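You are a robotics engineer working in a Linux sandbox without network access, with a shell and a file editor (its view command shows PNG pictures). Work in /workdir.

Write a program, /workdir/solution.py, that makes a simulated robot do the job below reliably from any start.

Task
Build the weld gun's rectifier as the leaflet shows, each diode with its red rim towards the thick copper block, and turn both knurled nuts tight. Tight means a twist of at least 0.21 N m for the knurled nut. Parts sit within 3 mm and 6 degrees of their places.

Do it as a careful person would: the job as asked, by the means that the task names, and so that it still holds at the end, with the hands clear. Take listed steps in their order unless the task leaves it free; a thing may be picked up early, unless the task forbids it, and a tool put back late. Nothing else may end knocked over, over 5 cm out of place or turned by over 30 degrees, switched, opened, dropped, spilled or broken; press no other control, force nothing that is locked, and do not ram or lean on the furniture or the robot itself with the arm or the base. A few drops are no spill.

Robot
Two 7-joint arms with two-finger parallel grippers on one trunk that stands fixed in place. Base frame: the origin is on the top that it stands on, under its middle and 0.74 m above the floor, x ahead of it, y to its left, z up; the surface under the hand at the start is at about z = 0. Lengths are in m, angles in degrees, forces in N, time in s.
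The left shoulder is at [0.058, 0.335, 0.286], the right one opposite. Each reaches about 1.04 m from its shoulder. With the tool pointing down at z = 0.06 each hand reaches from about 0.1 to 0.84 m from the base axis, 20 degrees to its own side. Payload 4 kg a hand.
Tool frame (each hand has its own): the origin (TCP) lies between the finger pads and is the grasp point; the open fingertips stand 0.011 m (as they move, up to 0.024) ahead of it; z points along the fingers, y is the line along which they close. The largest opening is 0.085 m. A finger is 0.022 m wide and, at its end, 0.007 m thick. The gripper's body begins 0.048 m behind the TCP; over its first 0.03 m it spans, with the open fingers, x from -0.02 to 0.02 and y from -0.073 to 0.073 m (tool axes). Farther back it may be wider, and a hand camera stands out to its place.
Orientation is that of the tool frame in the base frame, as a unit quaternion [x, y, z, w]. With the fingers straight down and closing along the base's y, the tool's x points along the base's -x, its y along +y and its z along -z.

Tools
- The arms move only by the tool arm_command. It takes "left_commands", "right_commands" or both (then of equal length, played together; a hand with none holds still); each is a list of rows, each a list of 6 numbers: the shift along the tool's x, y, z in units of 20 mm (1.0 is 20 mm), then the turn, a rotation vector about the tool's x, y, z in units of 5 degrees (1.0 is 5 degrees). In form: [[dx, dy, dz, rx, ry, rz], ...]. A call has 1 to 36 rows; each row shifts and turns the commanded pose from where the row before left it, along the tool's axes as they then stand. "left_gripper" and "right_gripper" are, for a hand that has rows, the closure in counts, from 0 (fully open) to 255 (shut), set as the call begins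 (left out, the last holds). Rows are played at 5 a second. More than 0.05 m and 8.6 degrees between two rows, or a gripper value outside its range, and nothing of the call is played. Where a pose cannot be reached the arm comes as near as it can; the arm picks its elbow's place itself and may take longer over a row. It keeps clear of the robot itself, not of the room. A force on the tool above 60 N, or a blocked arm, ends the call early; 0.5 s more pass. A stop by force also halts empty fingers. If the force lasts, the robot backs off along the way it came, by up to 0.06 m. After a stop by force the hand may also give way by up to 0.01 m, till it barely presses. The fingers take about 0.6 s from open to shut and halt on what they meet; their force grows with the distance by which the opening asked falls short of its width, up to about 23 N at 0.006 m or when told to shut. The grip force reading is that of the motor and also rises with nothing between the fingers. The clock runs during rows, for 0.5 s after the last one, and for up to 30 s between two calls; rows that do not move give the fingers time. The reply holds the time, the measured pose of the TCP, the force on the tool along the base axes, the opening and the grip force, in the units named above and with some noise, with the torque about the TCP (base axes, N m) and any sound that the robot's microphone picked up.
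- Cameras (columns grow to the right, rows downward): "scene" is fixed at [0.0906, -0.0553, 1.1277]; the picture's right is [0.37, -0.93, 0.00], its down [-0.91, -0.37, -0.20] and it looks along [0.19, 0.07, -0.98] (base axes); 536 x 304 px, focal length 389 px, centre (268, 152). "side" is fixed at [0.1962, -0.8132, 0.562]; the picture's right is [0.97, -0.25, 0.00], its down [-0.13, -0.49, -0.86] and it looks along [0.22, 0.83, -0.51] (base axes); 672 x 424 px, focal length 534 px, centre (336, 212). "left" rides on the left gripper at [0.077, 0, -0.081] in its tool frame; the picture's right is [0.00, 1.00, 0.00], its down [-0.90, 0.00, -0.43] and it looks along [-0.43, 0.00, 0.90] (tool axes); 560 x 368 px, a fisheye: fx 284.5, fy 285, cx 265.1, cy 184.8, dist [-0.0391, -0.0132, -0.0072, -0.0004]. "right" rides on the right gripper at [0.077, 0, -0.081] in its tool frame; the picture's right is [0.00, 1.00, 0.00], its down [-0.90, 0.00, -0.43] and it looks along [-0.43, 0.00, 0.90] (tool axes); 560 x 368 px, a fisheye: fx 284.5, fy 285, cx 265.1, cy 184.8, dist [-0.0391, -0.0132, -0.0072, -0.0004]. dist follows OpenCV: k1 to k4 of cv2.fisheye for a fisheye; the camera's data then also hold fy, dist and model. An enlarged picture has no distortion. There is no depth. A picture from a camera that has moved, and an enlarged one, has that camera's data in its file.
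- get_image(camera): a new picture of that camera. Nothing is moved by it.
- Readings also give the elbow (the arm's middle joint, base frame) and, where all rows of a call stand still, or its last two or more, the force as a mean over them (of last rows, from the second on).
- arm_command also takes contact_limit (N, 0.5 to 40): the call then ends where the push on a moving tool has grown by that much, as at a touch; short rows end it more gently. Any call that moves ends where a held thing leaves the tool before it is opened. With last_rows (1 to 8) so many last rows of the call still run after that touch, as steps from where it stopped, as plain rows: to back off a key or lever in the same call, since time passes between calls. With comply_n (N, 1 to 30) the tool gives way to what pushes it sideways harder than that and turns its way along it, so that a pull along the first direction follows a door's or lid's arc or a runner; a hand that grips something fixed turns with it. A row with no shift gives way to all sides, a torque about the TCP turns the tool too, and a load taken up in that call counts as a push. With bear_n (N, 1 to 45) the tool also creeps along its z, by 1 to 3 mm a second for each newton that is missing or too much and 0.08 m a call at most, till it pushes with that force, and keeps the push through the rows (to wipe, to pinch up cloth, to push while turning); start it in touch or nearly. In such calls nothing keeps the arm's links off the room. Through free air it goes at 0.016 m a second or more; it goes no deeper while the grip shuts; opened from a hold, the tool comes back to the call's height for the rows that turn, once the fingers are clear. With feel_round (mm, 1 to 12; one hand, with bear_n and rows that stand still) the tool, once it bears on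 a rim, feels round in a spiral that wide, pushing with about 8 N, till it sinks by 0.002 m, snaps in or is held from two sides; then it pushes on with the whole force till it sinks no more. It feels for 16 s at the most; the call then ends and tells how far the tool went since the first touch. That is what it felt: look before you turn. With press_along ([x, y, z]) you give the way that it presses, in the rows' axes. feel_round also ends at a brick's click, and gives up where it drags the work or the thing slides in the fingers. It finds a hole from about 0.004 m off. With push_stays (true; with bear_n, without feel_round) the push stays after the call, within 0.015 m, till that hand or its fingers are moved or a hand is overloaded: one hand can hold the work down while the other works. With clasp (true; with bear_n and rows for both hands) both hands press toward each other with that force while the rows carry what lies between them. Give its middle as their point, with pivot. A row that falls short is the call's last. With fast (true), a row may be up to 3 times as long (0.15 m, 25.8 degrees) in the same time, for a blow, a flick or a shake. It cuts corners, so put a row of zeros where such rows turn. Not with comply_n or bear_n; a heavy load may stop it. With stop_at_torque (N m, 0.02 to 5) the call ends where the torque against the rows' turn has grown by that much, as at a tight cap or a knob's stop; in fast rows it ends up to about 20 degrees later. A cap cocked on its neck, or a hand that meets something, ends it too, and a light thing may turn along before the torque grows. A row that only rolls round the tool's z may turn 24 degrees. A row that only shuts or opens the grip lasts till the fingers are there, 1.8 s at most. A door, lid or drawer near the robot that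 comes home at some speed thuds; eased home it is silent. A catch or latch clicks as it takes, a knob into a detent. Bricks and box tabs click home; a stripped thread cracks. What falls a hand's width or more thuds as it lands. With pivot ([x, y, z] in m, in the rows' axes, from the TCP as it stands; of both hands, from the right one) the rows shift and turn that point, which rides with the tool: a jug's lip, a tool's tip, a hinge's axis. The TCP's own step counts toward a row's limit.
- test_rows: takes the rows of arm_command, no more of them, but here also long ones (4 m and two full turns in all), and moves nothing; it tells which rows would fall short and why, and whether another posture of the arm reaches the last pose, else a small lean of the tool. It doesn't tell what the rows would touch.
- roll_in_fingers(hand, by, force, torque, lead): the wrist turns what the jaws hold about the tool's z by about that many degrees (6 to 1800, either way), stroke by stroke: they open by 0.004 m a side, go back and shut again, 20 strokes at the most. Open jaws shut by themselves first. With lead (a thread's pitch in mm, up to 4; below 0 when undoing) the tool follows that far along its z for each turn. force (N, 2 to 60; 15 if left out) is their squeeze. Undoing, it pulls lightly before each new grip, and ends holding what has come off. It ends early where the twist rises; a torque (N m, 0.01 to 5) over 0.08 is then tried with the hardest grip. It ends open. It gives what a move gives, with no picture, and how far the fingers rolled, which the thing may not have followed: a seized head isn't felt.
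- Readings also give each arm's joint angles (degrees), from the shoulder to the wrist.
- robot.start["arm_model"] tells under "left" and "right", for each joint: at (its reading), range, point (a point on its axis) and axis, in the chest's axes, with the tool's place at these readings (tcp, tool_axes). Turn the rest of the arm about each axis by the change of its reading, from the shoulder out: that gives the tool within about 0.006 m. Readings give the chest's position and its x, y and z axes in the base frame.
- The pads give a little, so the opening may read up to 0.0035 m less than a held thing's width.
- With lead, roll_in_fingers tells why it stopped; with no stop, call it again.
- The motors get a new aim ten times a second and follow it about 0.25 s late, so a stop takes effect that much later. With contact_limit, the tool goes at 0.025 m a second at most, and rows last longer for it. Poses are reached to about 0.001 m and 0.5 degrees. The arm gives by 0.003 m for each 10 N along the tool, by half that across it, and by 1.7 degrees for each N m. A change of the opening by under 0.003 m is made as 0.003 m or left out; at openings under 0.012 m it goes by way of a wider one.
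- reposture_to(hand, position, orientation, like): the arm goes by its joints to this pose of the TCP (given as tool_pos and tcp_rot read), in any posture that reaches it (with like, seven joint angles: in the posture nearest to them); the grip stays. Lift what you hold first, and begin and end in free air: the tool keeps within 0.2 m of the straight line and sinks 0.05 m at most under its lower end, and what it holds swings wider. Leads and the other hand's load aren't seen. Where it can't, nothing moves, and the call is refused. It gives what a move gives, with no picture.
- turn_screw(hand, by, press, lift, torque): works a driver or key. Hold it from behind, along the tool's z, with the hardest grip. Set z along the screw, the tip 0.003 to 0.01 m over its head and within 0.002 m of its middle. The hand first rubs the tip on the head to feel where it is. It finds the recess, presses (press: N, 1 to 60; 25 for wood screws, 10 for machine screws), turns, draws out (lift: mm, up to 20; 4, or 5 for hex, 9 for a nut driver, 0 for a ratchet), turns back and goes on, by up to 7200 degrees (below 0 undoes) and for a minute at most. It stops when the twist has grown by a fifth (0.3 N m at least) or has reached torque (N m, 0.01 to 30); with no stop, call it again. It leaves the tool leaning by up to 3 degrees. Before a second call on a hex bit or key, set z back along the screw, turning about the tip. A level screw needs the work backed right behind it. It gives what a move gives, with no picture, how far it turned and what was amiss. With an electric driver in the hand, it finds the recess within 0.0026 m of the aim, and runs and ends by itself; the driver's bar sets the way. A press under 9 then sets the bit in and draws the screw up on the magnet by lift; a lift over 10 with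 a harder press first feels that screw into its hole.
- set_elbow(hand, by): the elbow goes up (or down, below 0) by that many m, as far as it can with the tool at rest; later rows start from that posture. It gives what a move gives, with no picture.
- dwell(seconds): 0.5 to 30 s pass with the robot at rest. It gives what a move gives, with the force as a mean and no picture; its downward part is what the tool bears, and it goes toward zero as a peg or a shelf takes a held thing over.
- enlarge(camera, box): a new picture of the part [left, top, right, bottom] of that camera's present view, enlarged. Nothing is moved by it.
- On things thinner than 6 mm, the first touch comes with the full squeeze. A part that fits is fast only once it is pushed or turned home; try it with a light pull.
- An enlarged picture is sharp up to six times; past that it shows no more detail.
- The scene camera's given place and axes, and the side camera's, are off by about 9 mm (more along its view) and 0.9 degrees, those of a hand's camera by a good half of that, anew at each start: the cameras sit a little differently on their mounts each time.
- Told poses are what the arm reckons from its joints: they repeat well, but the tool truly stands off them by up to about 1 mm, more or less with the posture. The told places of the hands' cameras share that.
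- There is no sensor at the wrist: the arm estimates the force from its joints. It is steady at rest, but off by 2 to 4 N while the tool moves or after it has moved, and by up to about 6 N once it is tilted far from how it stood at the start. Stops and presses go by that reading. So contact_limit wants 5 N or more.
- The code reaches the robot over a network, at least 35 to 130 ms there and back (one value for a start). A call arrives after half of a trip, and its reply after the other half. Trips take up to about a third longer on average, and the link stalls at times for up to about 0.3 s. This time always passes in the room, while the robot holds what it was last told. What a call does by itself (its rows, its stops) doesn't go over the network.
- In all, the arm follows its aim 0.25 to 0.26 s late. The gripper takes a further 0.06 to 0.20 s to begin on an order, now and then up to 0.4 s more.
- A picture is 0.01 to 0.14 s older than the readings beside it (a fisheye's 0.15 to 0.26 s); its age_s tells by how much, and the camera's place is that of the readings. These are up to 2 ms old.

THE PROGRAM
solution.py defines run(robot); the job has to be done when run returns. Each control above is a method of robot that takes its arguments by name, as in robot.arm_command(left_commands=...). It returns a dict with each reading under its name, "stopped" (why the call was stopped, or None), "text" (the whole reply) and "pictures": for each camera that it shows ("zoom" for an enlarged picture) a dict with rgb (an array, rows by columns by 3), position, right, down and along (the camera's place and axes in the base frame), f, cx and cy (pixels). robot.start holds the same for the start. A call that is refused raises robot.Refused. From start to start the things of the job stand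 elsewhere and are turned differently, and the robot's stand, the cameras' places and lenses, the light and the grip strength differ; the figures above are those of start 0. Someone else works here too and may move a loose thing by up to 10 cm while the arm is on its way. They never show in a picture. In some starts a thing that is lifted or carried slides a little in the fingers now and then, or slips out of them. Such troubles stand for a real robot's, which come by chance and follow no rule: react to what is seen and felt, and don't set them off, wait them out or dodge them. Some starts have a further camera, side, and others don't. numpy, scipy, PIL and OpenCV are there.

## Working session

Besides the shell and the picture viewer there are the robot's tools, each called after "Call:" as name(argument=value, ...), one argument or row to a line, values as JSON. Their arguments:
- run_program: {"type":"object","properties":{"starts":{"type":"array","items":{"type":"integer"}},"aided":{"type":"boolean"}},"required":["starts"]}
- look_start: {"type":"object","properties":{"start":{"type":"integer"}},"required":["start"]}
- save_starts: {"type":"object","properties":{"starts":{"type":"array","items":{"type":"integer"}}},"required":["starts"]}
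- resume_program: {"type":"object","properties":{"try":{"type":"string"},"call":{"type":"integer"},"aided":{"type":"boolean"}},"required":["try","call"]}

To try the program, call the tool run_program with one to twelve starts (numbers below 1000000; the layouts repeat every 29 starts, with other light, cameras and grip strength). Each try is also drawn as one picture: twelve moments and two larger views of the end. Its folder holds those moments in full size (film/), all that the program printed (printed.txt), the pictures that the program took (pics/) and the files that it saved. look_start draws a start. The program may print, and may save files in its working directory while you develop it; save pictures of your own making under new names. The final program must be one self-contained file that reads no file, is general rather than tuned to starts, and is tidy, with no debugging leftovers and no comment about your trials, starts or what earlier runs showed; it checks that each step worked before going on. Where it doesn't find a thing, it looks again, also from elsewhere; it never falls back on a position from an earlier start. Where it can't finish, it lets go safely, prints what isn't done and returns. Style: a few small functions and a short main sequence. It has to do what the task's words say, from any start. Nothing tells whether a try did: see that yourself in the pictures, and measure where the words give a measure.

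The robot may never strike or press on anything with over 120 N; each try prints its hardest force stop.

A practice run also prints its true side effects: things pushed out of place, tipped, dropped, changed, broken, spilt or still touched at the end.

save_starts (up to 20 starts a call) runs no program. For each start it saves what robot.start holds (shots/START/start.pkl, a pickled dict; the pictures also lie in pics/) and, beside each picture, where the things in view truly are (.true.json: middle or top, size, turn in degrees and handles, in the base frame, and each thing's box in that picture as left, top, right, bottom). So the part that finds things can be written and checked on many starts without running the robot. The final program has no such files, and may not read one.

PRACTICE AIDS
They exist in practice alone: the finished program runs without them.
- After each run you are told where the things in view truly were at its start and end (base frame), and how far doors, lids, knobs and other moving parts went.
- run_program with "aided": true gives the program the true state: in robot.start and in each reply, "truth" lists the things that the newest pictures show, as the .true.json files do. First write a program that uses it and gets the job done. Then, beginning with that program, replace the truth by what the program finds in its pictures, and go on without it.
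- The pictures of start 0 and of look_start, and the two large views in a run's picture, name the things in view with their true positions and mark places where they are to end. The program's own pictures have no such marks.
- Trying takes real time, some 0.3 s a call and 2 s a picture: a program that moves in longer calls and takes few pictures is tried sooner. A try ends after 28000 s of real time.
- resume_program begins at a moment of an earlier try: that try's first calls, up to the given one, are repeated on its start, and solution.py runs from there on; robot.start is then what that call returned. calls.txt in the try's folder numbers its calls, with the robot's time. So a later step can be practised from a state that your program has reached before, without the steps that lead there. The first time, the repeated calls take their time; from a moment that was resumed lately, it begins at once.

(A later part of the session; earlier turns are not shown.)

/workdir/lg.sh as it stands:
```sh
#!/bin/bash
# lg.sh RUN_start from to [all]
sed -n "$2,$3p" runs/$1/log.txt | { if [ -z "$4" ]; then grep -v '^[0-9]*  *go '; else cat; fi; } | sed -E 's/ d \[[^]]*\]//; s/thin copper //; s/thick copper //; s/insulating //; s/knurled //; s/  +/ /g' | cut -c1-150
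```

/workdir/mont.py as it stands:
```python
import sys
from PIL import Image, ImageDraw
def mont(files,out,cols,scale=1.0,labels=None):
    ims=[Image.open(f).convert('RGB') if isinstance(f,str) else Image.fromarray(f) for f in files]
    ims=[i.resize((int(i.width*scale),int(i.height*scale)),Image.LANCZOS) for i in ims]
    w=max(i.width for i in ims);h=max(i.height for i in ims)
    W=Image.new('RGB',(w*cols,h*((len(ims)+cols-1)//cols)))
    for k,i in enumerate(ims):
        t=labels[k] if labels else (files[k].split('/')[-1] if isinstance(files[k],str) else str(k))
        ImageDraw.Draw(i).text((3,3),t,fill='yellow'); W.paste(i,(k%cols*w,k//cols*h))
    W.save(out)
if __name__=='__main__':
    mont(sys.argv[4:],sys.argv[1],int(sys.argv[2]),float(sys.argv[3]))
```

Call:
run_program(
  starts=[145,146,147,148,149,150,151,152,153,154,155,156],
)

```text
start 145: the program ran to its end; ended at 1759 s after 721 calls; force stops 0; side effects: none; picture: runs/029_start145/film.png
truly, at the start (base frame, m): tie plate middle [0.232, 0.073, 0.056], turned 62.0 degrees; insulating sleeve middle [0.235, 0.219, 0.043], turned -90.0 degrees; insulating sleeve middle [0.235, 0.171, 0.043], turned -90.0 degrees; insulating board middle [0.43, 0.25, 0.016], turned -90.0 degrees; thin copper plate middle [0.352, 0.054, 0.006], turned 99.0 degrees; welding diode middle [0.182, 0.232, 0.007], turned 1.0 degrees; thick copper block middle [0.299, -0.142, 0.008], turned 103.0 degrees; welding diode middle [0.197, -0.096, 0.007], turned 123.0 degrees; thin copper plate middle [0.31, 0.467, 0.006], turned 19.0 degrees; thrust puck middle [0.446, -0.021, 0.007], turned 75.0 degrees; disc spring middle [0.43, -0.085, 0.017], turned -90.0 degrees; steel yoke middle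 [0.484, -0.306, 0.006], turned -108.0 degrees; knurled nut middle [0.414, -0.233, 0.009], turned -71.0 degrees; knurled nut middle [0.214, -0.302, 0.009], turned -146.0 degrees; leaflet middle [0.63, 0.074, 0.133], turned -79.0 degrees
truly, at the end (base frame, m): tie plate middle [0.234, 0.071, 0.056], turned 61.0 degrees; insulating sleeve middle [0.214, 0.035, 0.05], turned 73.0 degrees; insulating sleeve middle [0.254, 0.109, 0.05], turned -100.0 degrees; insulating board middle [0.233, 0.072, 0.015], turned -118.0 degrees; thin copper plate middle [0.223, 0.078, 0.023], turned 62.0 degrees; welding diode middle [0.235, 0.073, 0.058], turned -67.0 degrees; thick copper block middle [0.245, 0.067, 0.047], turned 62.0 degrees; welding diode middle [0.234, 0.072, 0.032], turned 137.0 degrees; thin copper plate middle [0.224, 0.077, 0.071], turned 61.0 degrees; thrust puck middle [0.235, 0.071, 0.08], turned 75.0 degrees; disc spring middle [0.235, 0.071, 0.085], turned -59.0 degrees; steel yoke middle [0.234, 0.072, 0.094], turned -118.0 degrees; knurled nut middle [0.214, 0.035, 0.108], turned -49.0 degrees; knurled nut middle [0.254, 0.108, 0.108], turned -141.0 degrees

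start 146: the program ran to its end; ended at 1781 s after 771 calls; force stops 0; side effects: none; picture: runs/029_start146/film.png
truly, at the start (base frame, m): tie plate middle [0.213, 0.001, 0.056], turned -3.0 degrees; insulating sleeve middle [0.185, 0.269, 0.043], turned -90.0 degrees; insulating sleeve middle [0.185, 0.221, 0.043], turned -90.0 degrees; insulating board middle [0.38, 0.3, 0.016], turned -90.0 degrees; thin copper plate middle [0.278, 0.246, 0.006], turned 124.0 degrees; welding diode middle [0.071, 0.104, 0.007], turned -103.0 degrees; thick copper block middle [0.24, 0.101, 0.008], turned 162.0 degrees; welding diode middle [0.106, -0.229, 0.007], turned 34.0 degrees; thin copper plate middle [0.224, 0.421, 0.006], turned -52.0 degrees; thrust puck middle [0.283, -0.256, 0.007], turned -149.0 degrees; disc spring middle [0.38, -0.035, 0.017], turned -90.0 degrees; steel yoke middle [0.328, -0.157, 0.006], turned -157.0 degrees; knurled nut middle [0.097, -0.068, 0.009], turned 165.0 degrees; knurled nut middle [0.181, -0.176, 0.009], turned 28.0 degrees; leaflet middle [0.591, 0.059, 0.133], turned -96.0 degrees
truly, at the end (base frame, m): tie plate middle [0.214, -0.001, 0.056], turned -8.0 degrees; insulating sleeve middle [0.173, 0.005, 0.05], turned 38.0 degrees; insulating sleeve middle [0.256, -0.007, 0.05], turned -112.0 degrees; insulating board middle [0.215, -0.001, 0.015], turned 172.0 degrees; thin copper plate middle [0.216, 0.011, 0.023], turned -7.0 degrees; welding diode middle [0.214, 0.0, 0.032], turned -171.0 degrees; thick copper block middle [0.213, -0.013, 0.047], turned -8.0 degrees; welding diode middle [0.214, -0.001, 0.058], turned -68.0 degrees; thin copper plate middle [0.216, 0.012, 0.071], turned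 -8.0 degrees; thrust puck middle [0.215, -0.001, 0.08], turned -127.0 degrees; disc spring middle [0.215, -0.001, 0.085], turned -98.0 degrees; steel yoke middle [0.214, 0.0, 0.094], turned 172.0 degrees; knurled nut middle [0.173, 0.005, 0.108], turned 112.0 degrees; knurled nut middle [0.256, -0.006, 0.108], turned 7.0 degrees

start 147: the program ran to its end; ended at 1554 s after 666 calls; force stops 0; side effects: none; picture: runs/029_start147/film.png
truly, at the start (base frame, m): tie plate middle [0.182, -0.008, 0.056], turned 174.0 degrees; insulating sleeve middle [0.185, 0.169, 0.043], turned -90.0 degrees; insulating sleeve middle [0.185, 0.121, 0.043], turned -90.0 degrees; insulating board middle [0.38, 0.2, 0.016], turned -90.0 degrees; thin copper plate middle [0.329, 0.078, 0.006], turned 2.0 degrees; welding diode middle [0.21, 0.349, 0.007], turned 38.0 degrees; thick copper block middle [0.244, -0.358, 0.008], turned -167.0 degrees; welding diode middle [0.116, 0.113, 0.007], turned -21.0 degrees; thin copper plate middle [0.323, 0.325, 0.006], turned 19.0 degrees; thrust puck middle [0.278, -0.133, 0.007], turned -112.0 degrees; disc spring middle [0.38, -0.135, 0.017], turned -90.0 degrees; steel yoke middle [0.406, -0.324, 0.006], turned 66.0 degrees; knurled nut middle [0.3, -0.054, 0.009], turned -40.0 degrees; knurled nut middle [0.208, -0.183, 0.009], turned -166.0 degrees; leaflet middle [0.569, 0.11, 0.133], turned -85.0 degrees
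truly, at the end (base frame, m): tie plate middle [0.181, -0.008, 0.056], turned 171.0 degrees; insulating sleeve middle [0.14, -0.002, 0.05], turned -96.0 degrees; insulating sleeve middle [0.223, -0.014, 0.05], turned -95.0 degrees; insulating board middle [0.181, -0.008, 0.015], turned 171.0 degrees; thin copper plate middle [0.179, -0.02, 0.071], turned 171.0 degrees; welding diode middle [0.182, -0.009, 0.058], turned -160.0 degrees; thick copper block middle [0.184, 0.003, 0.047], turned 172.0 degrees; welding diode middle [0.181, -0.008, 0.032], turned -45.0 degrees; thin copper plate middle [0.179, -0.02, 0.023], turned 171.0 degrees; thrust puck middle [0.18, -0.008, 0.08], turned -121.0 degrees; disc spring middle [0.18, -0.007, 0.085], turned -129.0 degrees; steel yoke middle [0.182, -0.007, 0.094], turned -9.0 degrees; knurled nut middle [0.222, -0.014, 0.108], turned -17.0 degrees; knurled nut middle [0.139, -0.002, 0.108], turned 156.0 degrees

start 148: the program ran to its end; ended at 1671 s after 712 calls; force stops 0; side effects: none; picture: runs/029_start148/film.png
truly, at the start (base frame, m): tie plate middle [0.321, 0.1, 0.056], turned 39.0 degrees; insulating sleeve middle [0.235, 0.219, 0.043], turned -90.0 degrees; insulating sleeve middle [0.235, 0.171, 0.043], turned -90.0 degrees; insulating board middle [0.43, 0.25, 0.016], turned -90.0 degrees; thin copper plate middle [0.502, 0.392, 0.006], turned -127.0 degrees; welding diode middle [0.12, 0.198, 0.007], turned -89.0 degrees; thick copper block middle [0.126, -0.022, 0.008], turned 162.0 degrees; welding diode middle [0.451, -0.321, 0.007], turned -123.0 degrees; thin copper plate middle [0.212, 0.379, 0.006], turned 145.0 degrees; thrust puck middle [0.215, -0.145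, 0.007], turned 135.0 degrees; disc spring middle [0.43, -0.085, 0.017], turned -90.0 degrees; steel yoke middle [0.132, -0.226, 0.006], turned 69.0 degrees; knurled nut middle [0.345, -0.188, 0.009], turned -79.0 degrees; knurled nut middle [0.299, -0.105, 0.009], turned -137.0 degrees; leaflet middle [0.582, -0.035, 0.133], turned -87.0 degrees
truly, at the end (base frame, m): tie plate middle [0.321, 0.101, 0.056], turned 38.0 degrees; insulating sleeve middle [0.288, 0.075, 0.05], turned -110.0 degrees; insulating sleeve middle [0.354, 0.127, 0.05], turned -111.0 degrees; insulating board middle [0.322, 0.101, 0.015], turned -142.0 degrees; thin copper plate middle [0.314, 0.109, 0.023], turned 38.0 degrees; welding diode middle [0.322, 0.1, 0.058], turned 72.0 degrees; thick copper block middle [0.329, 0.091, 0.047], turned 38.0 degrees; welding diode middle [0.321, 0.1, 0.032], turned -71.0 degrees; thin copper plate middle [0.314, 0.112, 0.071], turned 38.0 degrees; thrust puck middle [0.321, 0.102, 0.08], turned -157.0 degrees; disc spring middle [0.321, 0.102, 0.085], turned -37.0 degrees; steel yoke middle [0.321, 0.1, 0.094], turned 38.0 degrees; knurled nut middle [0.354, 0.126, 0.108], turned -78.0 degrees; knurled nut middle [0.288, 0.075, 0.108], turned -153.0 degrees

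start 149: the program ran to its end; ended at 1843 s after 813 calls; force stops 0; side effects: none; picture: runs/029_start149/film.png
truly, at the start (base frame, m): tie plate middle [0.28, 0.066, 0.056], turned -82.0 degrees; insulating sleeve middle [0.185, 0.219, 0.043], turned -90.0 degrees; insulating sleeve middle [0.185, 0.171, 0.043], turned -90.0 degrees; insulating board middle [0.38, 0.25, 0.016], turned -90.0 degrees; thin copper plate middle [0.259, 0.237, 0.006], turned -84.0 degrees; welding diode middle [0.394, 0.092, 0.007], turned -155.0 degrees; thick copper block middle [0.276, -0.135, 0.008], turned -90.0 degrees; welding diode middle [0.11, -0.078, 0.007], turned -66.0 degrees; thin copper plate middle [0.195, 0.439, 0.006], turned -87.0 degrees; thrust puck middle [0.23, -0.265, 0.007], turned -54.0 degrees; disc spring middle [0.38, -0.085, 0.017], turned -90.0 degrees; steel yoke middle [0.125, 0.087, 0.006], turned 164.0 degrees; knurled nut middle [0.352, -0.241, 0.009], turned 77.0 degrees; knurled nut middle [0.361, -0.314, 0.009], turned 31.0 degrees; leaflet middle [0.587, 0.08, 0.133], turned -103.0 degrees
truly, at the end (base frame, m): tie plate middle [0.279, 0.064, 0.056], turned -87.0 degrees; insulating sleeve middle [0.277, 0.107, 0.05], turned -101.0 degrees; insulating sleeve middle [0.281, 0.023, 0.05], turned -110.0 degrees; insulating board middle [0.28, 0.065, 0.015], turned -87.0 degrees; thin copper plate middle [0.266, 0.065, 0.023], turned 93.0 degrees; welding diode middle [0.278, 0.066, 0.032], turned -136.0 degrees; thick copper block middle [0.292, 0.066, 0.047], turned 93.0 degrees; welding diode middle [0.28, 0.066, 0.058], turned 153.0 degrees; thin copper plate middle [0.266, 0.064, 0.071], turned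 93.0 degrees; thrust puck middle [0.278, 0.065, 0.08], turned -36.0 degrees; disc spring middle [0.277, 0.065, 0.085], turned -87.0 degrees; steel yoke middle [0.28, 0.065, 0.094], turned 93.0 degrees; knurled nut middle [0.281, 0.023, 0.108], turned -1.0 degrees; knurled nut middle [0.277, 0.106, 0.108], turned 65.0 degrees

start 150: the program ran to its end; ended at 1545 s after 682 calls; force stops 0; side effects: none; picture: runs/029_start150/film.png
truly, at the start (base frame, m): tie plate middle [0.344, 0.048, 0.056], turned -179.0 degrees; insulating sleeve middle [0.235, 0.219, 0.043], turned -90.0 degrees; insulating sleeve middle [0.235, 0.171, 0.043], turned -90.0 degrees; insulating board middle [0.43, 0.25, 0.016], turned -90.0 degrees; thin copper plate middle [0.217, 0.344, 0.006], turned 29.0 degrees; welding diode middle [0.456, 0.143, 0.007], turned -7.0 degrees; thick copper block middle [0.346, -0.159, 0.008], turned -86.0 degrees; welding diode middle [0.194, 0.109, 0.007], turned 68.0 degrees; thin copper plate middle [0.284, 0.508, 0.006], turned -173.0 degrees; thrust puck middle [0.252, -0.198, 0.007], turned 180.0 degrees; disc spring middle [0.43, -0.085, 0.017], turned -90.0 degrees; steel yoke middle [0.446, -0.262, 0.006], turned 125.0 degrees; knurled nut middle [0.258, -0.267, 0.009], turned -42.0 degrees; knurled nut middle [0.214, -0.354, 0.009], turned 45.0 degrees; leaflet middle [0.635, 0.1, 0.133], turned -79.0 degrees
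truly, at the end (base frame, m): tie plate middle [0.344, 0.048, 0.056], turned -179.0 degrees; insulating sleeve middle [0.302, 0.047, 0.05], turned -104.0 degrees; insulating sleeve middle [0.386, 0.049, 0.05], turned -116.0 degrees; insulating board middle [0.345, 0.049, 0.015], turned -179.0 degrees; thin copper plate middle [0.343, 0.061, 0.023], turned 1.0 degrees; welding diode middle [0.343, 0.049, 0.032], turned -36.0 degrees; thick copper block middle [0.345, 0.036, 0.047], turned 1.0 degrees; welding diode middle [0.345, 0.047, 0.058], turned 39.0 degrees; thin copper plate middle [0.344, 0.06, 0.071], turned 1.0 degrees; thrust puck middle [0.344, 0.048, 0.08], turned -149.0 degrees; disc spring middle [0.344, 0.047, 0.085], turned -74.0 degrees; steel yoke middle [0.345, 0.049, 0.094], turned -179.0 degrees; knurled nut middle [0.303, 0.047, 0.108], turned -34.0 degrees; knurled nut middle [0.386, 0.049, 0.108], turned 52.0 degrees

start 151: the program ran to its end; ended at 1793 s after 758 calls; force stops 0; side effects: none; picture: runs/029_start151/film.png
truly, at the start (base frame, m): tie plate middle [0.238, -0.146, 0.056], turned 53.0 degrees; insulating sleeve middle [0.185, 0.269, 0.043], turned -90.0 degrees; insulating sleeve middle [0.185, 0.221, 0.043], turned -90.0 degrees; insulating board middle [0.38, 0.3, 0.016], turned -90.0 degrees; thin copper plate middle [0.036, 0.192, 0.006], turned 57.0 degrees; welding diode middle [0.181, 0.078, 0.007], turned -82.0 degrees; thick copper block middle [0.461, -0.186, 0.008], turned 3.0 degrees; welding diode middle [0.226, 0.153, 0.007], turned -56.0 degrees; thin copper plate middle [0.294, 0.354, 0.006], turned 87.0 degrees; thrust puck middle [0.304, 0.164, 0.007], turned -153.0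 degrees; disc spring middle [0.38, -0.035, 0.017], turned -90.0 degrees; steel yoke middle [0.12, -0.026, 0.006], turned -64.0 degrees; knurled nut middle [0.208, -0.3, 0.009], turned -84.0 degrees; knurled nut middle [0.298, 0.032, 0.009], turned 89.0 degrees; leaflet middle [0.577, 0.103, 0.133], turned -100.0 degrees
truly, at the end (base frame, m): tie plate middle [0.237, -0.145, 0.056], turned 52.0 degrees; insulating sleeve middle [0.263, -0.112, 0.05], turned -60.0 degrees; insulating sleeve middle [0.211, -0.178, 0.05], turned -124.0 degrees; insulating board middle [0.237, -0.145, 0.015], turned -128.0 degrees; thin copper plate middle [0.228, -0.138, 0.023], turned 52.0 degrees; welding diode middle [0.238, -0.145, 0.032], turned -120.0 degrees; thick copper block middle [0.247, -0.152, 0.047], turned 51.0 degrees; welding diode middle [0.238, -0.145, 0.058], turned -38.0 degrees; thin copper plate middle [0.228, -0.137, 0.071], turned 52.0 degrees; thrust puck middle [0.238, -0.144, 0.08], turned -169.0 degrees; disc spring middle [0.238, -0.145, 0.085], turned -84.0 degrees; steel yoke middle [0.237, -0.145, 0.094], turned -128.0 degrees; knurled nut middle [0.263, -0.112, 0.108], turned -101.0 degrees; knurled nut middle [0.211, -0.177, 0.108], turned 43.0 degrees

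start 152: the program ran to its end; ended at 1856 s after 771 calls; force stops 0; side effects: none; picture: runs/029_start152/film.png
truly, at the start (base frame, m): tie plate middle [0.57, -0.122, 0.056], turned 72.0 degrees; insulating sleeve middle [0.431, -0.115, 0.043], turned 0.0 degrees; insulating sleeve middle [0.479, -0.115, 0.043], turned 0.0 degrees; insulating board middle [0.4, 0.08, 0.016], turned 0.0 degrees; thin copper plate middle [0.489, -0.283, 0.006], turned -93.0 degrees; welding diode middle [0.53, 0.063, 0.007], turned -97.0 degrees; thick copper block middle [0.647, -0.262, 0.008], turned -160.0 degrees; welding diode middle [0.691, -0.078, 0.007], turned -58.0 degrees; thin copper plate middle [0.171, -0.158, 0.006], turned 149.0 degrees; thrust puck middle [0.829, -0.123, 0.007], turned -21.0 degrees; disc spring middle [0.735, 0.08, 0.017], turned 0.0 degrees; steel yoke middle [0.901, 0.119, 0.006], turned 34.0 degrees; knurled nut middle [0.745, -0.162, 0.009], turned 137.0 degrees; knurled nut middle [0.86, 0.034, 0.009], turned 72.0 degrees; leaflet middle [0.564, 0.254, 0.133], turned 6.0 degrees
truly, at the end (base frame, m): tie plate middle [0.569, -0.123, 0.056], turned 72.0 degrees; insulating sleeve middle [0.556, -0.162, 0.05], turned -13.0 degrees; insulating sleeve middle [0.582, -0.082, 0.05], turned -2.0 degrees; insulating board middle [0.57, -0.123, 0.015], turned -108.0 degrees; thin copper plate middle [0.558, -0.118, 0.023], turned 72.0 degrees; welding diode middle [0.569, -0.123, 0.032], turned -99.0 degrees; thick copper block middle [0.581, -0.126, 0.047], turned 72.0 degrees; welding diode middle [0.569, -0.122, 0.058], turned 161.0 degrees; thin copper plate middle [0.558, -0.119, 0.071], turned 71.0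 degrees; thrust puck middle [0.57, -0.122, 0.08], turned 36.0 degrees; disc spring middle [0.57, -0.122, 0.085], turned -49.0 degrees; steel yoke middle [0.57, -0.122, 0.094], turned 71.0 degrees; knurled nut middle [0.556, -0.162, 0.108], turned 107.0 degrees; knurled nut middle [0.582, -0.083, 0.108], turned 0.0 degrees

start 153: the program ran to its end; ended at 1190 s after 453 calls; force stops 0; side effects: none; picture: runs/029_start153/film.png
truly, at the start (base frame, m): tie plate middle [0.354, 0.117, 0.056], turned 89.0 degrees; insulating sleeve middle [0.185, 0.319, 0.043], turned -90.0 degrees; insulating sleeve middle [0.185, 0.271, 0.043], turned -90.0 degrees; insulating board middle [0.38, 0.35, 0.016], turned -90.0 degrees; thin copper plate middle [0.317, 0.284, 0.006], turned -58.0 degrees; welding diode middle [0.113, 0.509, 0.007], turned 89.0 degrees; thick copper block middle [0.299, -0.264, 0.008], turned 101.0 degrees; welding diode middle [0.231, 0.103, 0.007], turned -22.0 degrees; thin copper plate middle [0.317, 0.473, 0.006], turned -100.0 degrees; thrust puck middle [0.127, 0.0, 0.007], turned -133.0 degrees; disc spring middle [0.38, 0.015, 0.017], turned -90.0 degrees; steel yoke middle [0.412, -0.106, 0.006], turned -7.0 degrees; knurled nut middle [0.137, 0.239, 0.009], turned -107.0 degrees; knurled nut middle [0.137, -0.122, 0.009], turned -29.0 degrees; leaflet middle [0.596, 0.157, 0.133], turned -97.0 degrees
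truly, at the end (base frame, m): tie plate middle [0.354, 0.116, 0.056], turned 89.0 degrees; insulating sleeve middle [0.355, 0.158, 0.05], turned -31.0 degrees; insulating sleeve middle [0.353, 0.075, 0.05], turned 36.0 degrees; insulating board middle [0.417, 0.332, 0.011], turned -96.0 degrees; thin copper plate middle [0.317, 0.284, 0.006], turned -58.0 degrees; welding diode middle [0.113, 0.509, 0.007], turned 89.0 degrees; thick copper block middle [0.299, -0.264, 0.008], turned 101.0 degrees; welding diode middle [0.231, 0.103, 0.007], turned -22.0 degrees; thin copper plate middle [0.317, 0.473, 0.006], turned -100.0 degrees; thrust puck middle [0.127, 0.0, 0.007], turned -133.0 degrees; disc spring middle [0.38, 0.015, 0.017], turned -90.0 degrees; steel yoke middle [0.412, -0.106, 0.006], turned -7.0 degrees; knurled nut middle [0.137, 0.239, 0.009], turned -107.0 degrees; knurled nut middle [0.137, -0.122, 0.009], turned -29.0 degrees
Not done: insulating board, thin copper plate, diode, thick copper block, turned diode, thin copper plate, thrust puck, disc spring, yoke, knurled nut, knurled nut, tightening both nuts; the insulating board cannot be brought within reach.

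start 154: the program ran to its end; ended at 1909 s after 851 calls; force stops 0; side effects: none; picture: runs/029_start154/film.png
truly, at the start (base frame, m): tie plate middle [0.038, -0.193, 0.056], turned 93.0 degrees; insulating sleeve middle [0.185, 0.169, 0.043], turned -90.0 degrees; insulating sleeve middle [0.185, 0.121, 0.043], turned -90.0 degrees; insulating board middle [0.38, 0.2, 0.016], turned -90.0 degrees; thin copper plate middle [0.238, 0.002, 0.006], turned -83.0 degrees; welding diode middle [0.31, 0.123, 0.007], turned -87.0 degrees; thick copper block middle [0.259, -0.419, 0.008], turned 24.0 degrees; welding diode middle [0.159, -0.235, 0.007], turned -142.0 degrees; thin copper plate middle [0.245, 0.351, 0.006], turned 128.0 degrees; thrust puck middle [0.263, -0.179, 0.007], turned 89.0 degrees; disc spring middle [0.38, -0.135, 0.017], turned -90.0 degrees; steel yoke middle [0.454, -0.351, 0.006], turned 70.0 degrees; knurled nut middle [0.365, -0.195, 0.009], turned -33.0 degrees; knurled nut middle [0.378, -0.319, 0.009], turned -133.0 degrees; leaflet middle [0.554, -0.041, 0.133], turned -94.0 degrees
truly, at the end (base frame, m): tie plate middle [0.088, -0.137, 0.056], turned 96.0 degrees; insulating board middle [0.088, -0.138, 0.015], turned -84.0 degrees; thin copper plate middle [0.076, -0.138, 0.023], turned 96.0 degrees; welding diode middle [0.087, -0.137, 0.032], turned -141.0 degrees; thick copper block middle [0.099, -0.137, 0.047], turned 96.0 degrees; welding diode middle [0.087, -0.139, 0.058], turned 179.0 degrees; thin copper plate middle [0.076, -0.138, 0.071], turned 96.0 degrees; thrust puck middle [0.088, -0.137, 0.08], turned 80.0 degrees; disc spring middle [0.088, -0.137, 0.085], turned -114.0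 degrees; steel yoke middle [0.088, -0.137, 0.094], turned -84.0 degrees; knurled nut middle [0.092, -0.178, 0.108], turned 68.0 degrees; knurled nut middle [0.084, -0.095, 0.108], turned -78.0 degrees

start 155: the program ran to its end; ended at 2029 s after 935 calls; force stops 0; side effects: none; picture: runs/029_start155/film.png
truly, at the start (base frame, m): tie plate middle [0.428, -0.288, 0.056], turned 162.0 degrees; insulating sleeve middle [0.431, -0.115, 0.043], turned 0.0 degrees; insulating sleeve middle [0.479, -0.115, 0.043], turned 0.0 degrees; insulating board middle [0.4, 0.08, 0.016], turned 0.0 degrees; thin copper plate middle [0.284, -0.122, 0.006], turned -86.0 degrees; welding diode middle [0.565, -0.061, 0.007], turned -69.0 degrees; thick copper block middle [0.748, -0.025, 0.008], turned 113.0 degrees; welding diode middle [0.645, -0.112, 0.007], turned 98.0 degrees; thin copper plate middle [0.279, 0.063, 0.006], turned 78.0 degrees; thrust puck middle [0.576, -0.174, 0.007], turned -161.0 degrees; disc spring middle [0.735, 0.08, 0.017], turned 0.0 degrees; steel yoke middle [0.579, 0.047, 0.006], turned 4.0 degrees; knurled nut middle [0.761, -0.17, 0.009], turned 26.0 degrees; knurled nut middle [0.885, 0.058, 0.009], turned -142.0 degrees; leaflet middle [0.507, 0.261, 0.133], turned 5.0 degrees
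truly, at the end (base frame, m): tie plate middle [0.432, -0.285, 0.056], turned 163.0 degrees; insulating sleeve middle [0.473, -0.297, 0.05], turned -29.0 degrees; insulating sleeve middle [0.393, -0.272, 0.05], turned -12.0 degrees; insulating board middle [0.432, -0.284, 0.015], turned -17.0 degrees; thin copper plate middle [0.43, -0.296, 0.023], turned 164.0 degrees; welding diode middle [0.434, -0.285, 0.058], turned 147.0 degrees; thick copper block middle [0.437, -0.273, 0.047], turned 163.0 degrees; welding diode middle [0.433, -0.285, 0.032], turned 73.0 degrees; thin copper plate middle [0.43, -0.297, 0.071], turned 163.0 degrees; thrust puck middle [0.434, -0.285, 0.08], turned -162.0 degrees; disc spring middle [0.434, -0.286, 0.085], turned 13.0 degrees; steel yoke middle [0.432, -0.284, 0.094], turned -17.0 degrees; knurled nut middle [0.473, -0.297, 0.108], turned 145.0 degrees; knurled nut middle [0.392, -0.273, 0.108], turned -28.0 degrees

start 156: the program ran to its end; ended at 1553 s after 683 calls; force stops 0; side effects: none; picture: runs/029_start156/film.png
truly, at the start (base frame, m): tie plate middle [0.351, 0.056, 0.056], turned 168.0 degrees; insulating sleeve middle [0.235, 0.169, 0.043], turned -90.0 degrees; insulating sleeve middle [0.235, 0.121, 0.043], turned -90.0 degrees; insulating board middle [0.43, 0.2, 0.016], turned -90.0 degrees; thin copper plate middle [0.254, -0.132, 0.006], turned -117.0 degrees; welding diode middle [0.207, 0.05, 0.007], turned 93.0 degrees; thick copper block middle [0.404, -0.25, 0.008], turned 88.0 degrees; welding diode middle [0.172, 0.135, 0.007], turned -74.0 degrees; thin copper plate middle [0.341, 0.233, 0.006], turned -88.0 degrees; thrust puck middle [0.121, -0.158,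 0.007], turned 106.0 degrees; disc spring middle [0.43, -0.135, 0.017], turned -90.0 degrees; steel yoke middle [0.402, -0.074, 0.006], turned -1.0 degrees; knurled nut middle [0.481, -0.265, 0.009], turned -4.0 degrees; knurled nut middle [0.228, -0.355, 0.009], turned -105.0 degrees; leaflet middle [0.599, 0.09, 0.133], turned -90.0 degrees
truly, at the end (base frame, m): tie plate middle [0.351, 0.055, 0.056], turned 167.0 degrees; insulating sleeve middle [0.31, 0.065, 0.05], turned -95.0 degrees; insulating sleeve middle [0.392, 0.047, 0.05], turned -110.0 degrees; insulating board middle [0.351, 0.056, 0.015], turned 167.0 degrees; thin copper plate middle [0.349, 0.044, 0.023], turned 167.0 degrees; welding diode middle [0.351, 0.055, 0.032], turned 33.0 degrees; thick copper block middle [0.353, 0.068, 0.047], turned 168.0 degrees; welding diode middle [0.351, 0.055, 0.058], turned 32.0 degrees; thin copper plate middle [0.348, 0.044, 0.071], turned 167.0 degrees; thrust puck middle [0.351, 0.056, 0.08], turned 138.0 degrees; disc spring middle [0.351, 0.056, 0.085], turned -73.0 degrees; steel yoke middle [0.351, 0.056, 0.094], turned -13.0 degrees; knurled nut middle [0.31, 0.065, 0.108], turned 39.0 degrees; knurled nut middle [0.392, 0.046, 0.108], turned -98.0 degrees
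```

```bash
cd /workdir; for s in $(seq 145 156); do f=runs/029_start$s/log.txt; echo "$s: $(grep TWIST $f | awk '{printf "%s%s ", $3, ($4=="None"||$4=="False")?"-":"+"}' | sed 's/0.400//g')  | $(grep TROUBLE $f | cut -d' ' -f1,3- | head -6 | tr '\n' ';' | cut -c1-330)"; done; cat runs/029_start145/printed.txt | head; ./lg.sh 029_start153 120 175 all
```

```text
145: + - + - + - - + - - - - - +   | 162 the right hand did not get there: stopped in row 14 (right hand): the held thing left the tool; the commanded pose is now the measured one ;
146: + + + + + + + + + + + + + + + + + + + + +   | 1666 the knurled nut does not sit in its place ;
147: + + + + + + - + + + - - - +   | 
148: - - - - - - + - - - + + - -   | 410 the thick copper block is not where it was ;
149: + + + + + - + + + + + + - + + + - + + + +   | 1647 the knurled nut does not sit in its place ;1703 the knurled nut did not come up ;
150: + + + + + + + + + + + - + +   | 
151: + - + - + - - + - + - + + -   | 762 the thrust puck is not where it was ;
152: + - - + + - + + - + + - - -   | 261 the right hand did not get there: stopped in row 10 (right hand): the held thing left the tool; the commanded pose is now the measured one ;817 the yoke did not come up ;1266 the right hand did not get there: stopped in row 16 (right hand): the held thing left the tool; the commanded pose is now the measured one ;
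153:   | 278 the left hand did not get there: stopped in row 5 (left hand): the held thing left the tool; the commanded pose is now the measured one ;313 the insulating board cannot be brought within reach ;346 the insulating board cannot be brought within reach ;379 the insulating board cannot be brought within reach ;412 the insulating
154: + + - - + + + + + + + + + +   | 236 the left hand did not get there: stopped in row 16 (left hand): the held thing left the tool; the commanded pose is now the measured one ;
155: + - + + - + + + + + - - - -   | 243 the insulating board did not come up ;395 the diode did not come up ;540 the diode does not go down to its place ;1056 the right hand did not get there: stopped in row 6 (right hand): the held thing left the tool; the commanded pose is now the measured one ;
156: - + + + + + + + + + + + + +   | 1045 the knurled nut is not where it was ;
227 see r tie plate (353.2 116.5 -0.2 y89.1 t0.0) score 0.79 #59
232 see r sleeve (353.9 159.2 104.5 y59.5 t0.2) score 0.86 #60
232 seat sleeve True 91.979 (353.9 159.2 104.5 y59.5 t0.2) [-0.1 1.1 -1. ] 
239 low r (354.2 158.4 13.8 y59.1 t0.2) [-0.5 1. 1.5] 
239 see r sleeve (354.0 158.4 14.0 y59.1 t0.4) score 0.89 #61
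239 seat sleeve True 1.509 (354.0 158.4 14.0 y59.1 t0.4) [-0.5 1. 1.5] 
244 see r sleeve (354.1 157.9 13.1 y59.1 t0.6) score 0.87 #62
244 PICK board left (380.0 349.5 33.3 y89.8 t0.0) lean 0 0.010 
258 go r (658.4 -330.0 724.1 y0.0 t62.0) elbow 0.00 [ 6 8 8 51 -3 60 2] 
264 go l (380.0 349.5 113.3 y89.8 t0.0) elbow 0.02 [ 5 20 11 126 -7 35 -79] 
264 see l board (379.9 349.2 14.1 y89.9 t0.0) score 0.95 #63
266 see l board (380.2 349.0 14.0 y89.9 t0.0) score 0.95 #64
275 grip l board 51.800 (379.8 349.7 34.4 y89.8 t0.3) [-0.9 -0.2 0.8] 
276 see l board (378.7 348.8 34.0 y89.7 t0.1) score 0.92 #65
278 TEXT ['t: 278.1', "left joints allow a turn about the tool's z of: [320.0, -170.0]", 'stopped in row 5 (left hand): the held thing left the tool; 
278 TROUBLE the left hand did not get there: stopped in row 5 (left hand): the held thing left the tool; the commanded pose is now the measured one 
287 go l (455.5 320.1 290.0 y-1.4 t0.0) elbow 0.01 [-3 13 -5 94 1 72 -1] 
291 go l (403.9 354.9 180.0 y85.6 t0.0) elbow 0.01 [ 4 15 11 116 -3 50 -78] 
295 go l (450.9 300.1 180.0 y-4.4 t0.0) elbow 0.02 [ -2 20 -9 108 4 52 -5] 
301 go l (354.0 281.9 180.0 y-154.4 t0.0) elbow 0.07 [-32 14 -48 122 14 49 130] 
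301 INSPECT board [400. 304. 10.] 0.797 (417.6 331.1 12.7 y-96.4 t20.4) #66
313 go l (383.2 157.8 240.0 y53.9 t0.0) elbow 0.02 [ 18 13 -12 105 3 62 -85] 
313 see l tie plate (353.3 115.4 0.1 y89.2 t0.0) score 0.75 #67
313 TROUBLE the board cannot be brought within reach 
318 go l (467.2 331.4 290.0 y0.2 t0.0) elbow 0.02 [-10 15 -12 92 3 73 -3] 
323 go l (399.6 410.8 180.0 y95.0 t0.0) elbow 0.00 [ -9 15 6 115 -2 50 -79] 
327 go l (454.8 364.4 180.0 y5.0 t0.0) elbow 0.03 [-15 21 -13 106 6 53 -6] 
334 go l (362.2 330.8 180.0 y-145.0 t0.0) elbow 0.07 [-39 14 -45 122 13 49 131] 
334 INSPECT board [404. 360. 10.] 0.856 (417.5 331.2 12.9 y-96.4 t20.9) #68
346 go l (383.4 156.2 240.0 y53.8 t0.0) elbow 0.02 [ 17 13 -13 106 3 62 -85] 
346 see l tie plate (353.1 115.2 0.0 y89.4 t0.0) score 0.82 #69
346 TROUBLE the board cannot be brought within reach 
351 go l (467.0 331.6 290.0 y0.2 t0.0) elbow 0.03 [-10 16 -13 92 4 73 -4] 
356 go l (404.2 406.9 180.0 y94.3 t0.0) elbow 0.00 [ -9 15 5 115 -2 50 -78] 
360 go l (458.9 359.8 180.0 y4.3 t0.0) elbow 0.04 [-16 22 -16 106 8 53 -8] 
367 go l (365.9 327.3 180.0 y-145.7 t0.0) elbow 0.08 [-40 16 -48 121 15 50 129] 
367 INSPECT board [408. 356. 10.] 0.828 (417.5 331.1 13.1 y-96.4 t20.6) #70
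379 go l (383.3 156.4 240.0 y53.8 t0.0) elbow 0.02 [ 17 13 -14 105 4 62 -86] 
379 see l tie plate (353.1 115.3 0.1 y89.2 t0.0) score 0.84 #71
379 TROUBLE the board cannot be brought within reach 
384 go l (467.1 331.5 290.0 y0.2 t0.0) elbow 0.03 [-11 15 -14 92 4 72 -3] 
388 go l (399.6 410.8 180.0 y95.0 t0.0) elbow 0.00 [-10 15 4 116 -1 50 -80] 
393 go l (454.8 364.4 180.0 y5.0 t0.0) elbow 0.04 [-16 21 -15 107 7 53 -6] 
400 go l (362.2 330.8 180.0 y-145.0 t0.0) elbow 0.07 [-40 15 -48 121 14 50 129] 
400 INSPECT board [404. 360. 10.] 0.818 (417.3 331.3 13.2 y-96.4 t20.8) #72
412 go l (383.3 156.4 240.0 y53.8 t0.0) elbow 0.03 [ 16 13 -14 105 4 62 -86] 
412 see l tie plate (353.0 115.0 0.1 y89.2 t0.0) score 0.82 #73
412 TROUBLE the board cannot be brought within reach 
416 go l (466.9 331.6 290.0 y0.2 t0.0) elbow 0.03 [-14 16 -17 92 5 73 -5] 
421 go l (432.1 350.8 180.0 y85.3 t0.0) elbow 0.00 [ -3 18 0 111 0 51 -82] 
425 go l (478.8 295.9 180.0 y-4.7 t0.0) elbow 0.05 [-11 25 -21 102 11 55 -10] 
433 go l (381.9 278.2 180.0 y-154.7 t0.0) elbow 0.05 [-18 15 -32 118 11 50 134] 
433 INSPECT board [428. 300. 10.] 0.744 (417.5 331.2 12.9 y83.6 t20.5) #74
445 go l (383.2 156.1 240.0 y53.7 t0.0) elbow 0.01 [ 27 12 -2 106 0 62 -82] 
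445 see l tie plate (353.3 115.2 0.1 y89.2 t0.0) score 0.82 #75
445 TROUBLE the board cannot be brought within reach 
```

View /workdir/runs/029_start153/film.png

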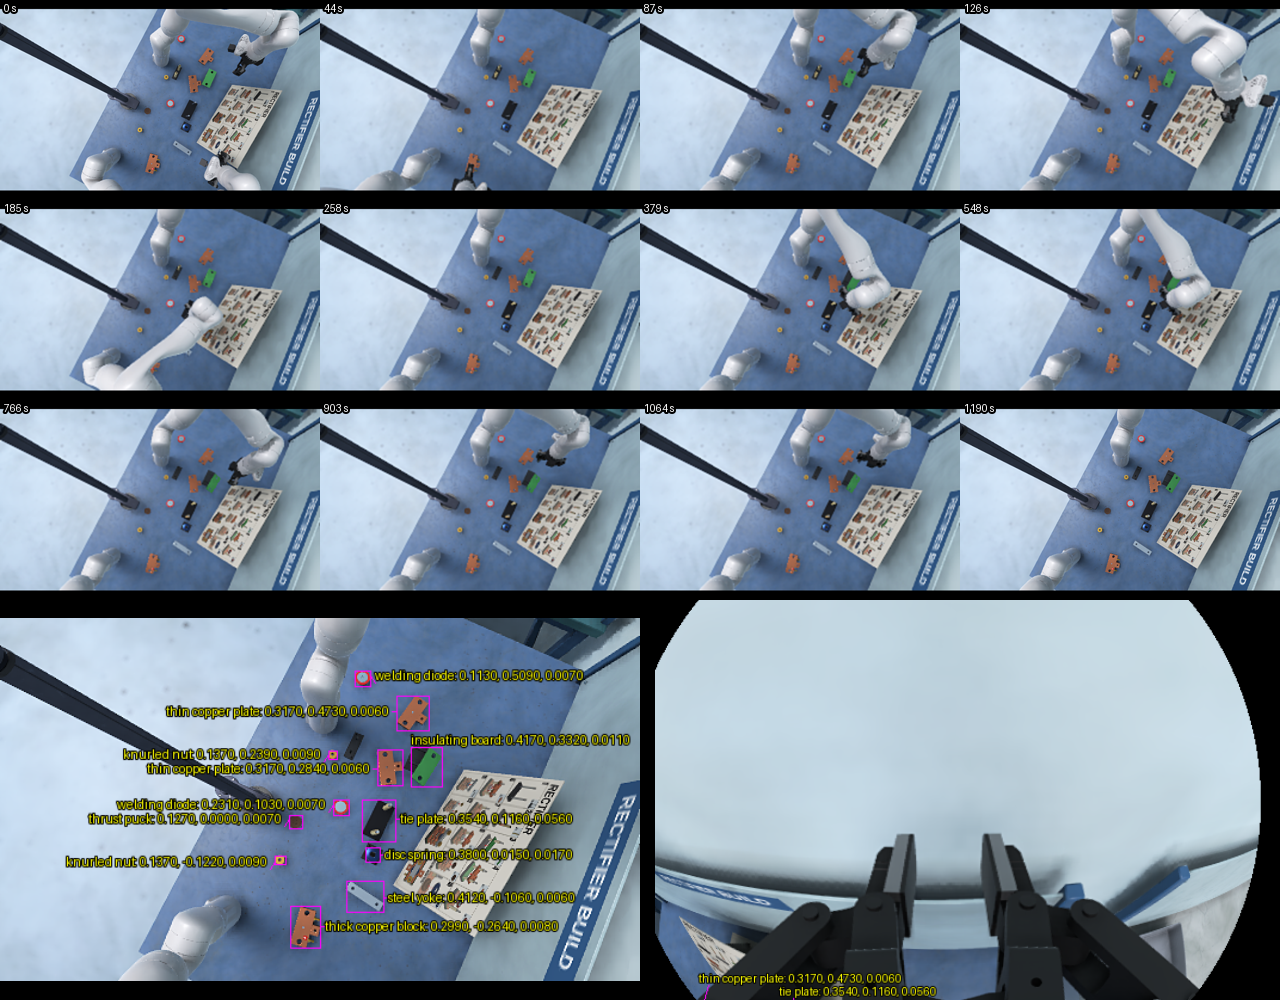

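```bash
cd /workdir && ls *.py; for s in 146 149; do n=$(grep -n "nut does not sit" runs/029_start$s/log.txt | head -1 | cut -d: -f1); sed -n "$((n-3)),\$p" runs/029_start$s/log.txt | grep -v " go \|TWIST" | cut -c1-150; echo; done; a=$(grep -B1 "nut does not sit" runs/029_start146/log.txt | head -1 | sed 's/.*#//'); b=$(grep -B1 "nut does not sit" runs/029_start149/log.txt | head -1 | sed 's/.*#//'); python3 mont.py tmp/o1.png 2 1 runs/029_start146/see$a.jpg runs/029_start149/see$b.jpg; python3 mont.py tmp/o.png 1 1 runs/029_start153/see068.jpg tmp/o1.png
```

```text
base.py
dbg.py
dbg_end.py
dims.py
dims2.py
dims3.py
dtest.py
e1.py
e2.py
e3.py
e4.py
e5.py
e6.py
ebase.py
final.py
ins.py
leaf.py
lib0.py
mont.py
off.py
plotlay.py
rl.py
solution.py
stats.py
sub.py
t1.py
t2.py
t3.py
t4.py
t5.py
t6.py
tr.py
1666   see l knurled nut (256.0 -5.4 97.9 y-63.5 t0.2) d [0.8 0.0 -2.1 | 0.1 -0.2 0.0] score 0.98 #193
1666 TROUBLE the knurled nut does not sit in its place 
1682  INSPECT knurled nut [255.98  -5.44  50.  ] 0.637 (256.7 -7.3 99.9 y174.4 t4.5) #194
1696   see l tie plate (214.3 -0.9 0.1 y-7.6 t0.0) d [-0.1 -2.6 0.1 | 0.0 -0.0 -4.3] score 0.68 #195
1706   see l knurled nut (256.1 -6.6 99.9 y-57.7 t0.0) d [-1.0 -0.1 -0.0 | 0.0 0.0 -0.0] score 0.94 #196
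1708   see l knurled nut (256.2 -5.9 99.9 y-57.7 t0.0) d [-0.5 0.4 -0.0 | 0.0 0.0 -0.0] score 0.88 #197
1715  grip l knurled nut 27.600 (255.8 -6.2 128.4 y-57.9 t0.1) [-1.  -1.   1.4] 
1727 ROLL the twist at the wrist rose to the torque asked for 2.000 (256.0 -6.4 128.3 y-68.1 t0.2) 42.400 [ 48  26 -15 112   9  43  -1] 
1774   see l knurled nut (256.0 -5.6 97.9 y-57.6 t0.2) d [-0.0 0.3 -2.1 | 0.0 -0.2 0.0] score 0.95 #198
1780 real 3574 cpu 120 

1647   see r knurled nut (274.9 106.1 98.8 y69.3 t0.3) d [1.3 -1.4 -1.2 | 0.2 -0.2 0.0] score 0.95 #202
1647 TROUBLE the knurled nut does not sit in its place 
1663  INSPECT knurled nut [274.87 106.13  50.  ] 0.503 (274.5 110.4 101.2 y-33.9 t15.6) #203
1677   see r tie plate (279.5 64.6 -0.1 y95.5 t0.0) d [-0.7 -1.6 -0.1 | 0.0 0.0 -3.3] score 0.52 #204
1677 PICK knurled nut right (276.4 105.2 129.9 y110.2 t5.6) lean -10 0.005 
1692   see r knurled nut (274.4 110.2 101.0 y110.2 t15.5) d [-0.3 0.1 -0.1 | -0.1 0.1 0.0] score 0.50 #205
1694   see r knurled nut (274.1 110.0 100.7 y110.2 t15.6) d [-0.2 0.4 -0.3 | -0.4 -0.1 0.0] score 0.56 #206
1701  grip r knurled nut 27.500 (276.4 105.5 128.9 y110.4 t5.5) [1.3 1.8 0.9] 
1703 TROUBLE the knurled nut did not come up 
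1719  INSPECT knurled nut [275.   110.39  50.  ] 0.855 (275.5 106.3 100.3 y95.6 t1.8) #207
1733   see r tie plate (278.8 63.7 0.0 y92.6 t0.0) d [-0.7 1.1 0.0 | -0.0 -0.0 -3.0] score 0.50 #208
1741   see r knurled nut (275.1 106.0 100.3 y65.6 t0.0) d [-0.4 0.2 -0.0 | 0.0 0.0 0.0] score 1.00 #209
1743   see r knurled nut (275.2 105.8 100.2 y65.6 t0.0) d [-0.2 -0.2 -0.0 | 0.0 0.0 -0.0] score 0.95 #210
1754  grip r knurled nut 28.100 (275.8 105.1 128.6 y65.4 t0.4) [-0.7  1.2  1.2] 
1766 ROLL the twist at the wrist rose to the torque asked for 1.000 (275.5 105.2 128.4 y50.8 t0.2) 42.400 [ 63  35  -1  94   1  52 -13] 
1837   see r knurled nut (275.6 105.7 99.2 y65.9 t0.3) d [0.5 -0.2 -0.8 | 0.3 -0.1 -0.0] score 1.00 #211
1843 real 3826 cpu 117 
```

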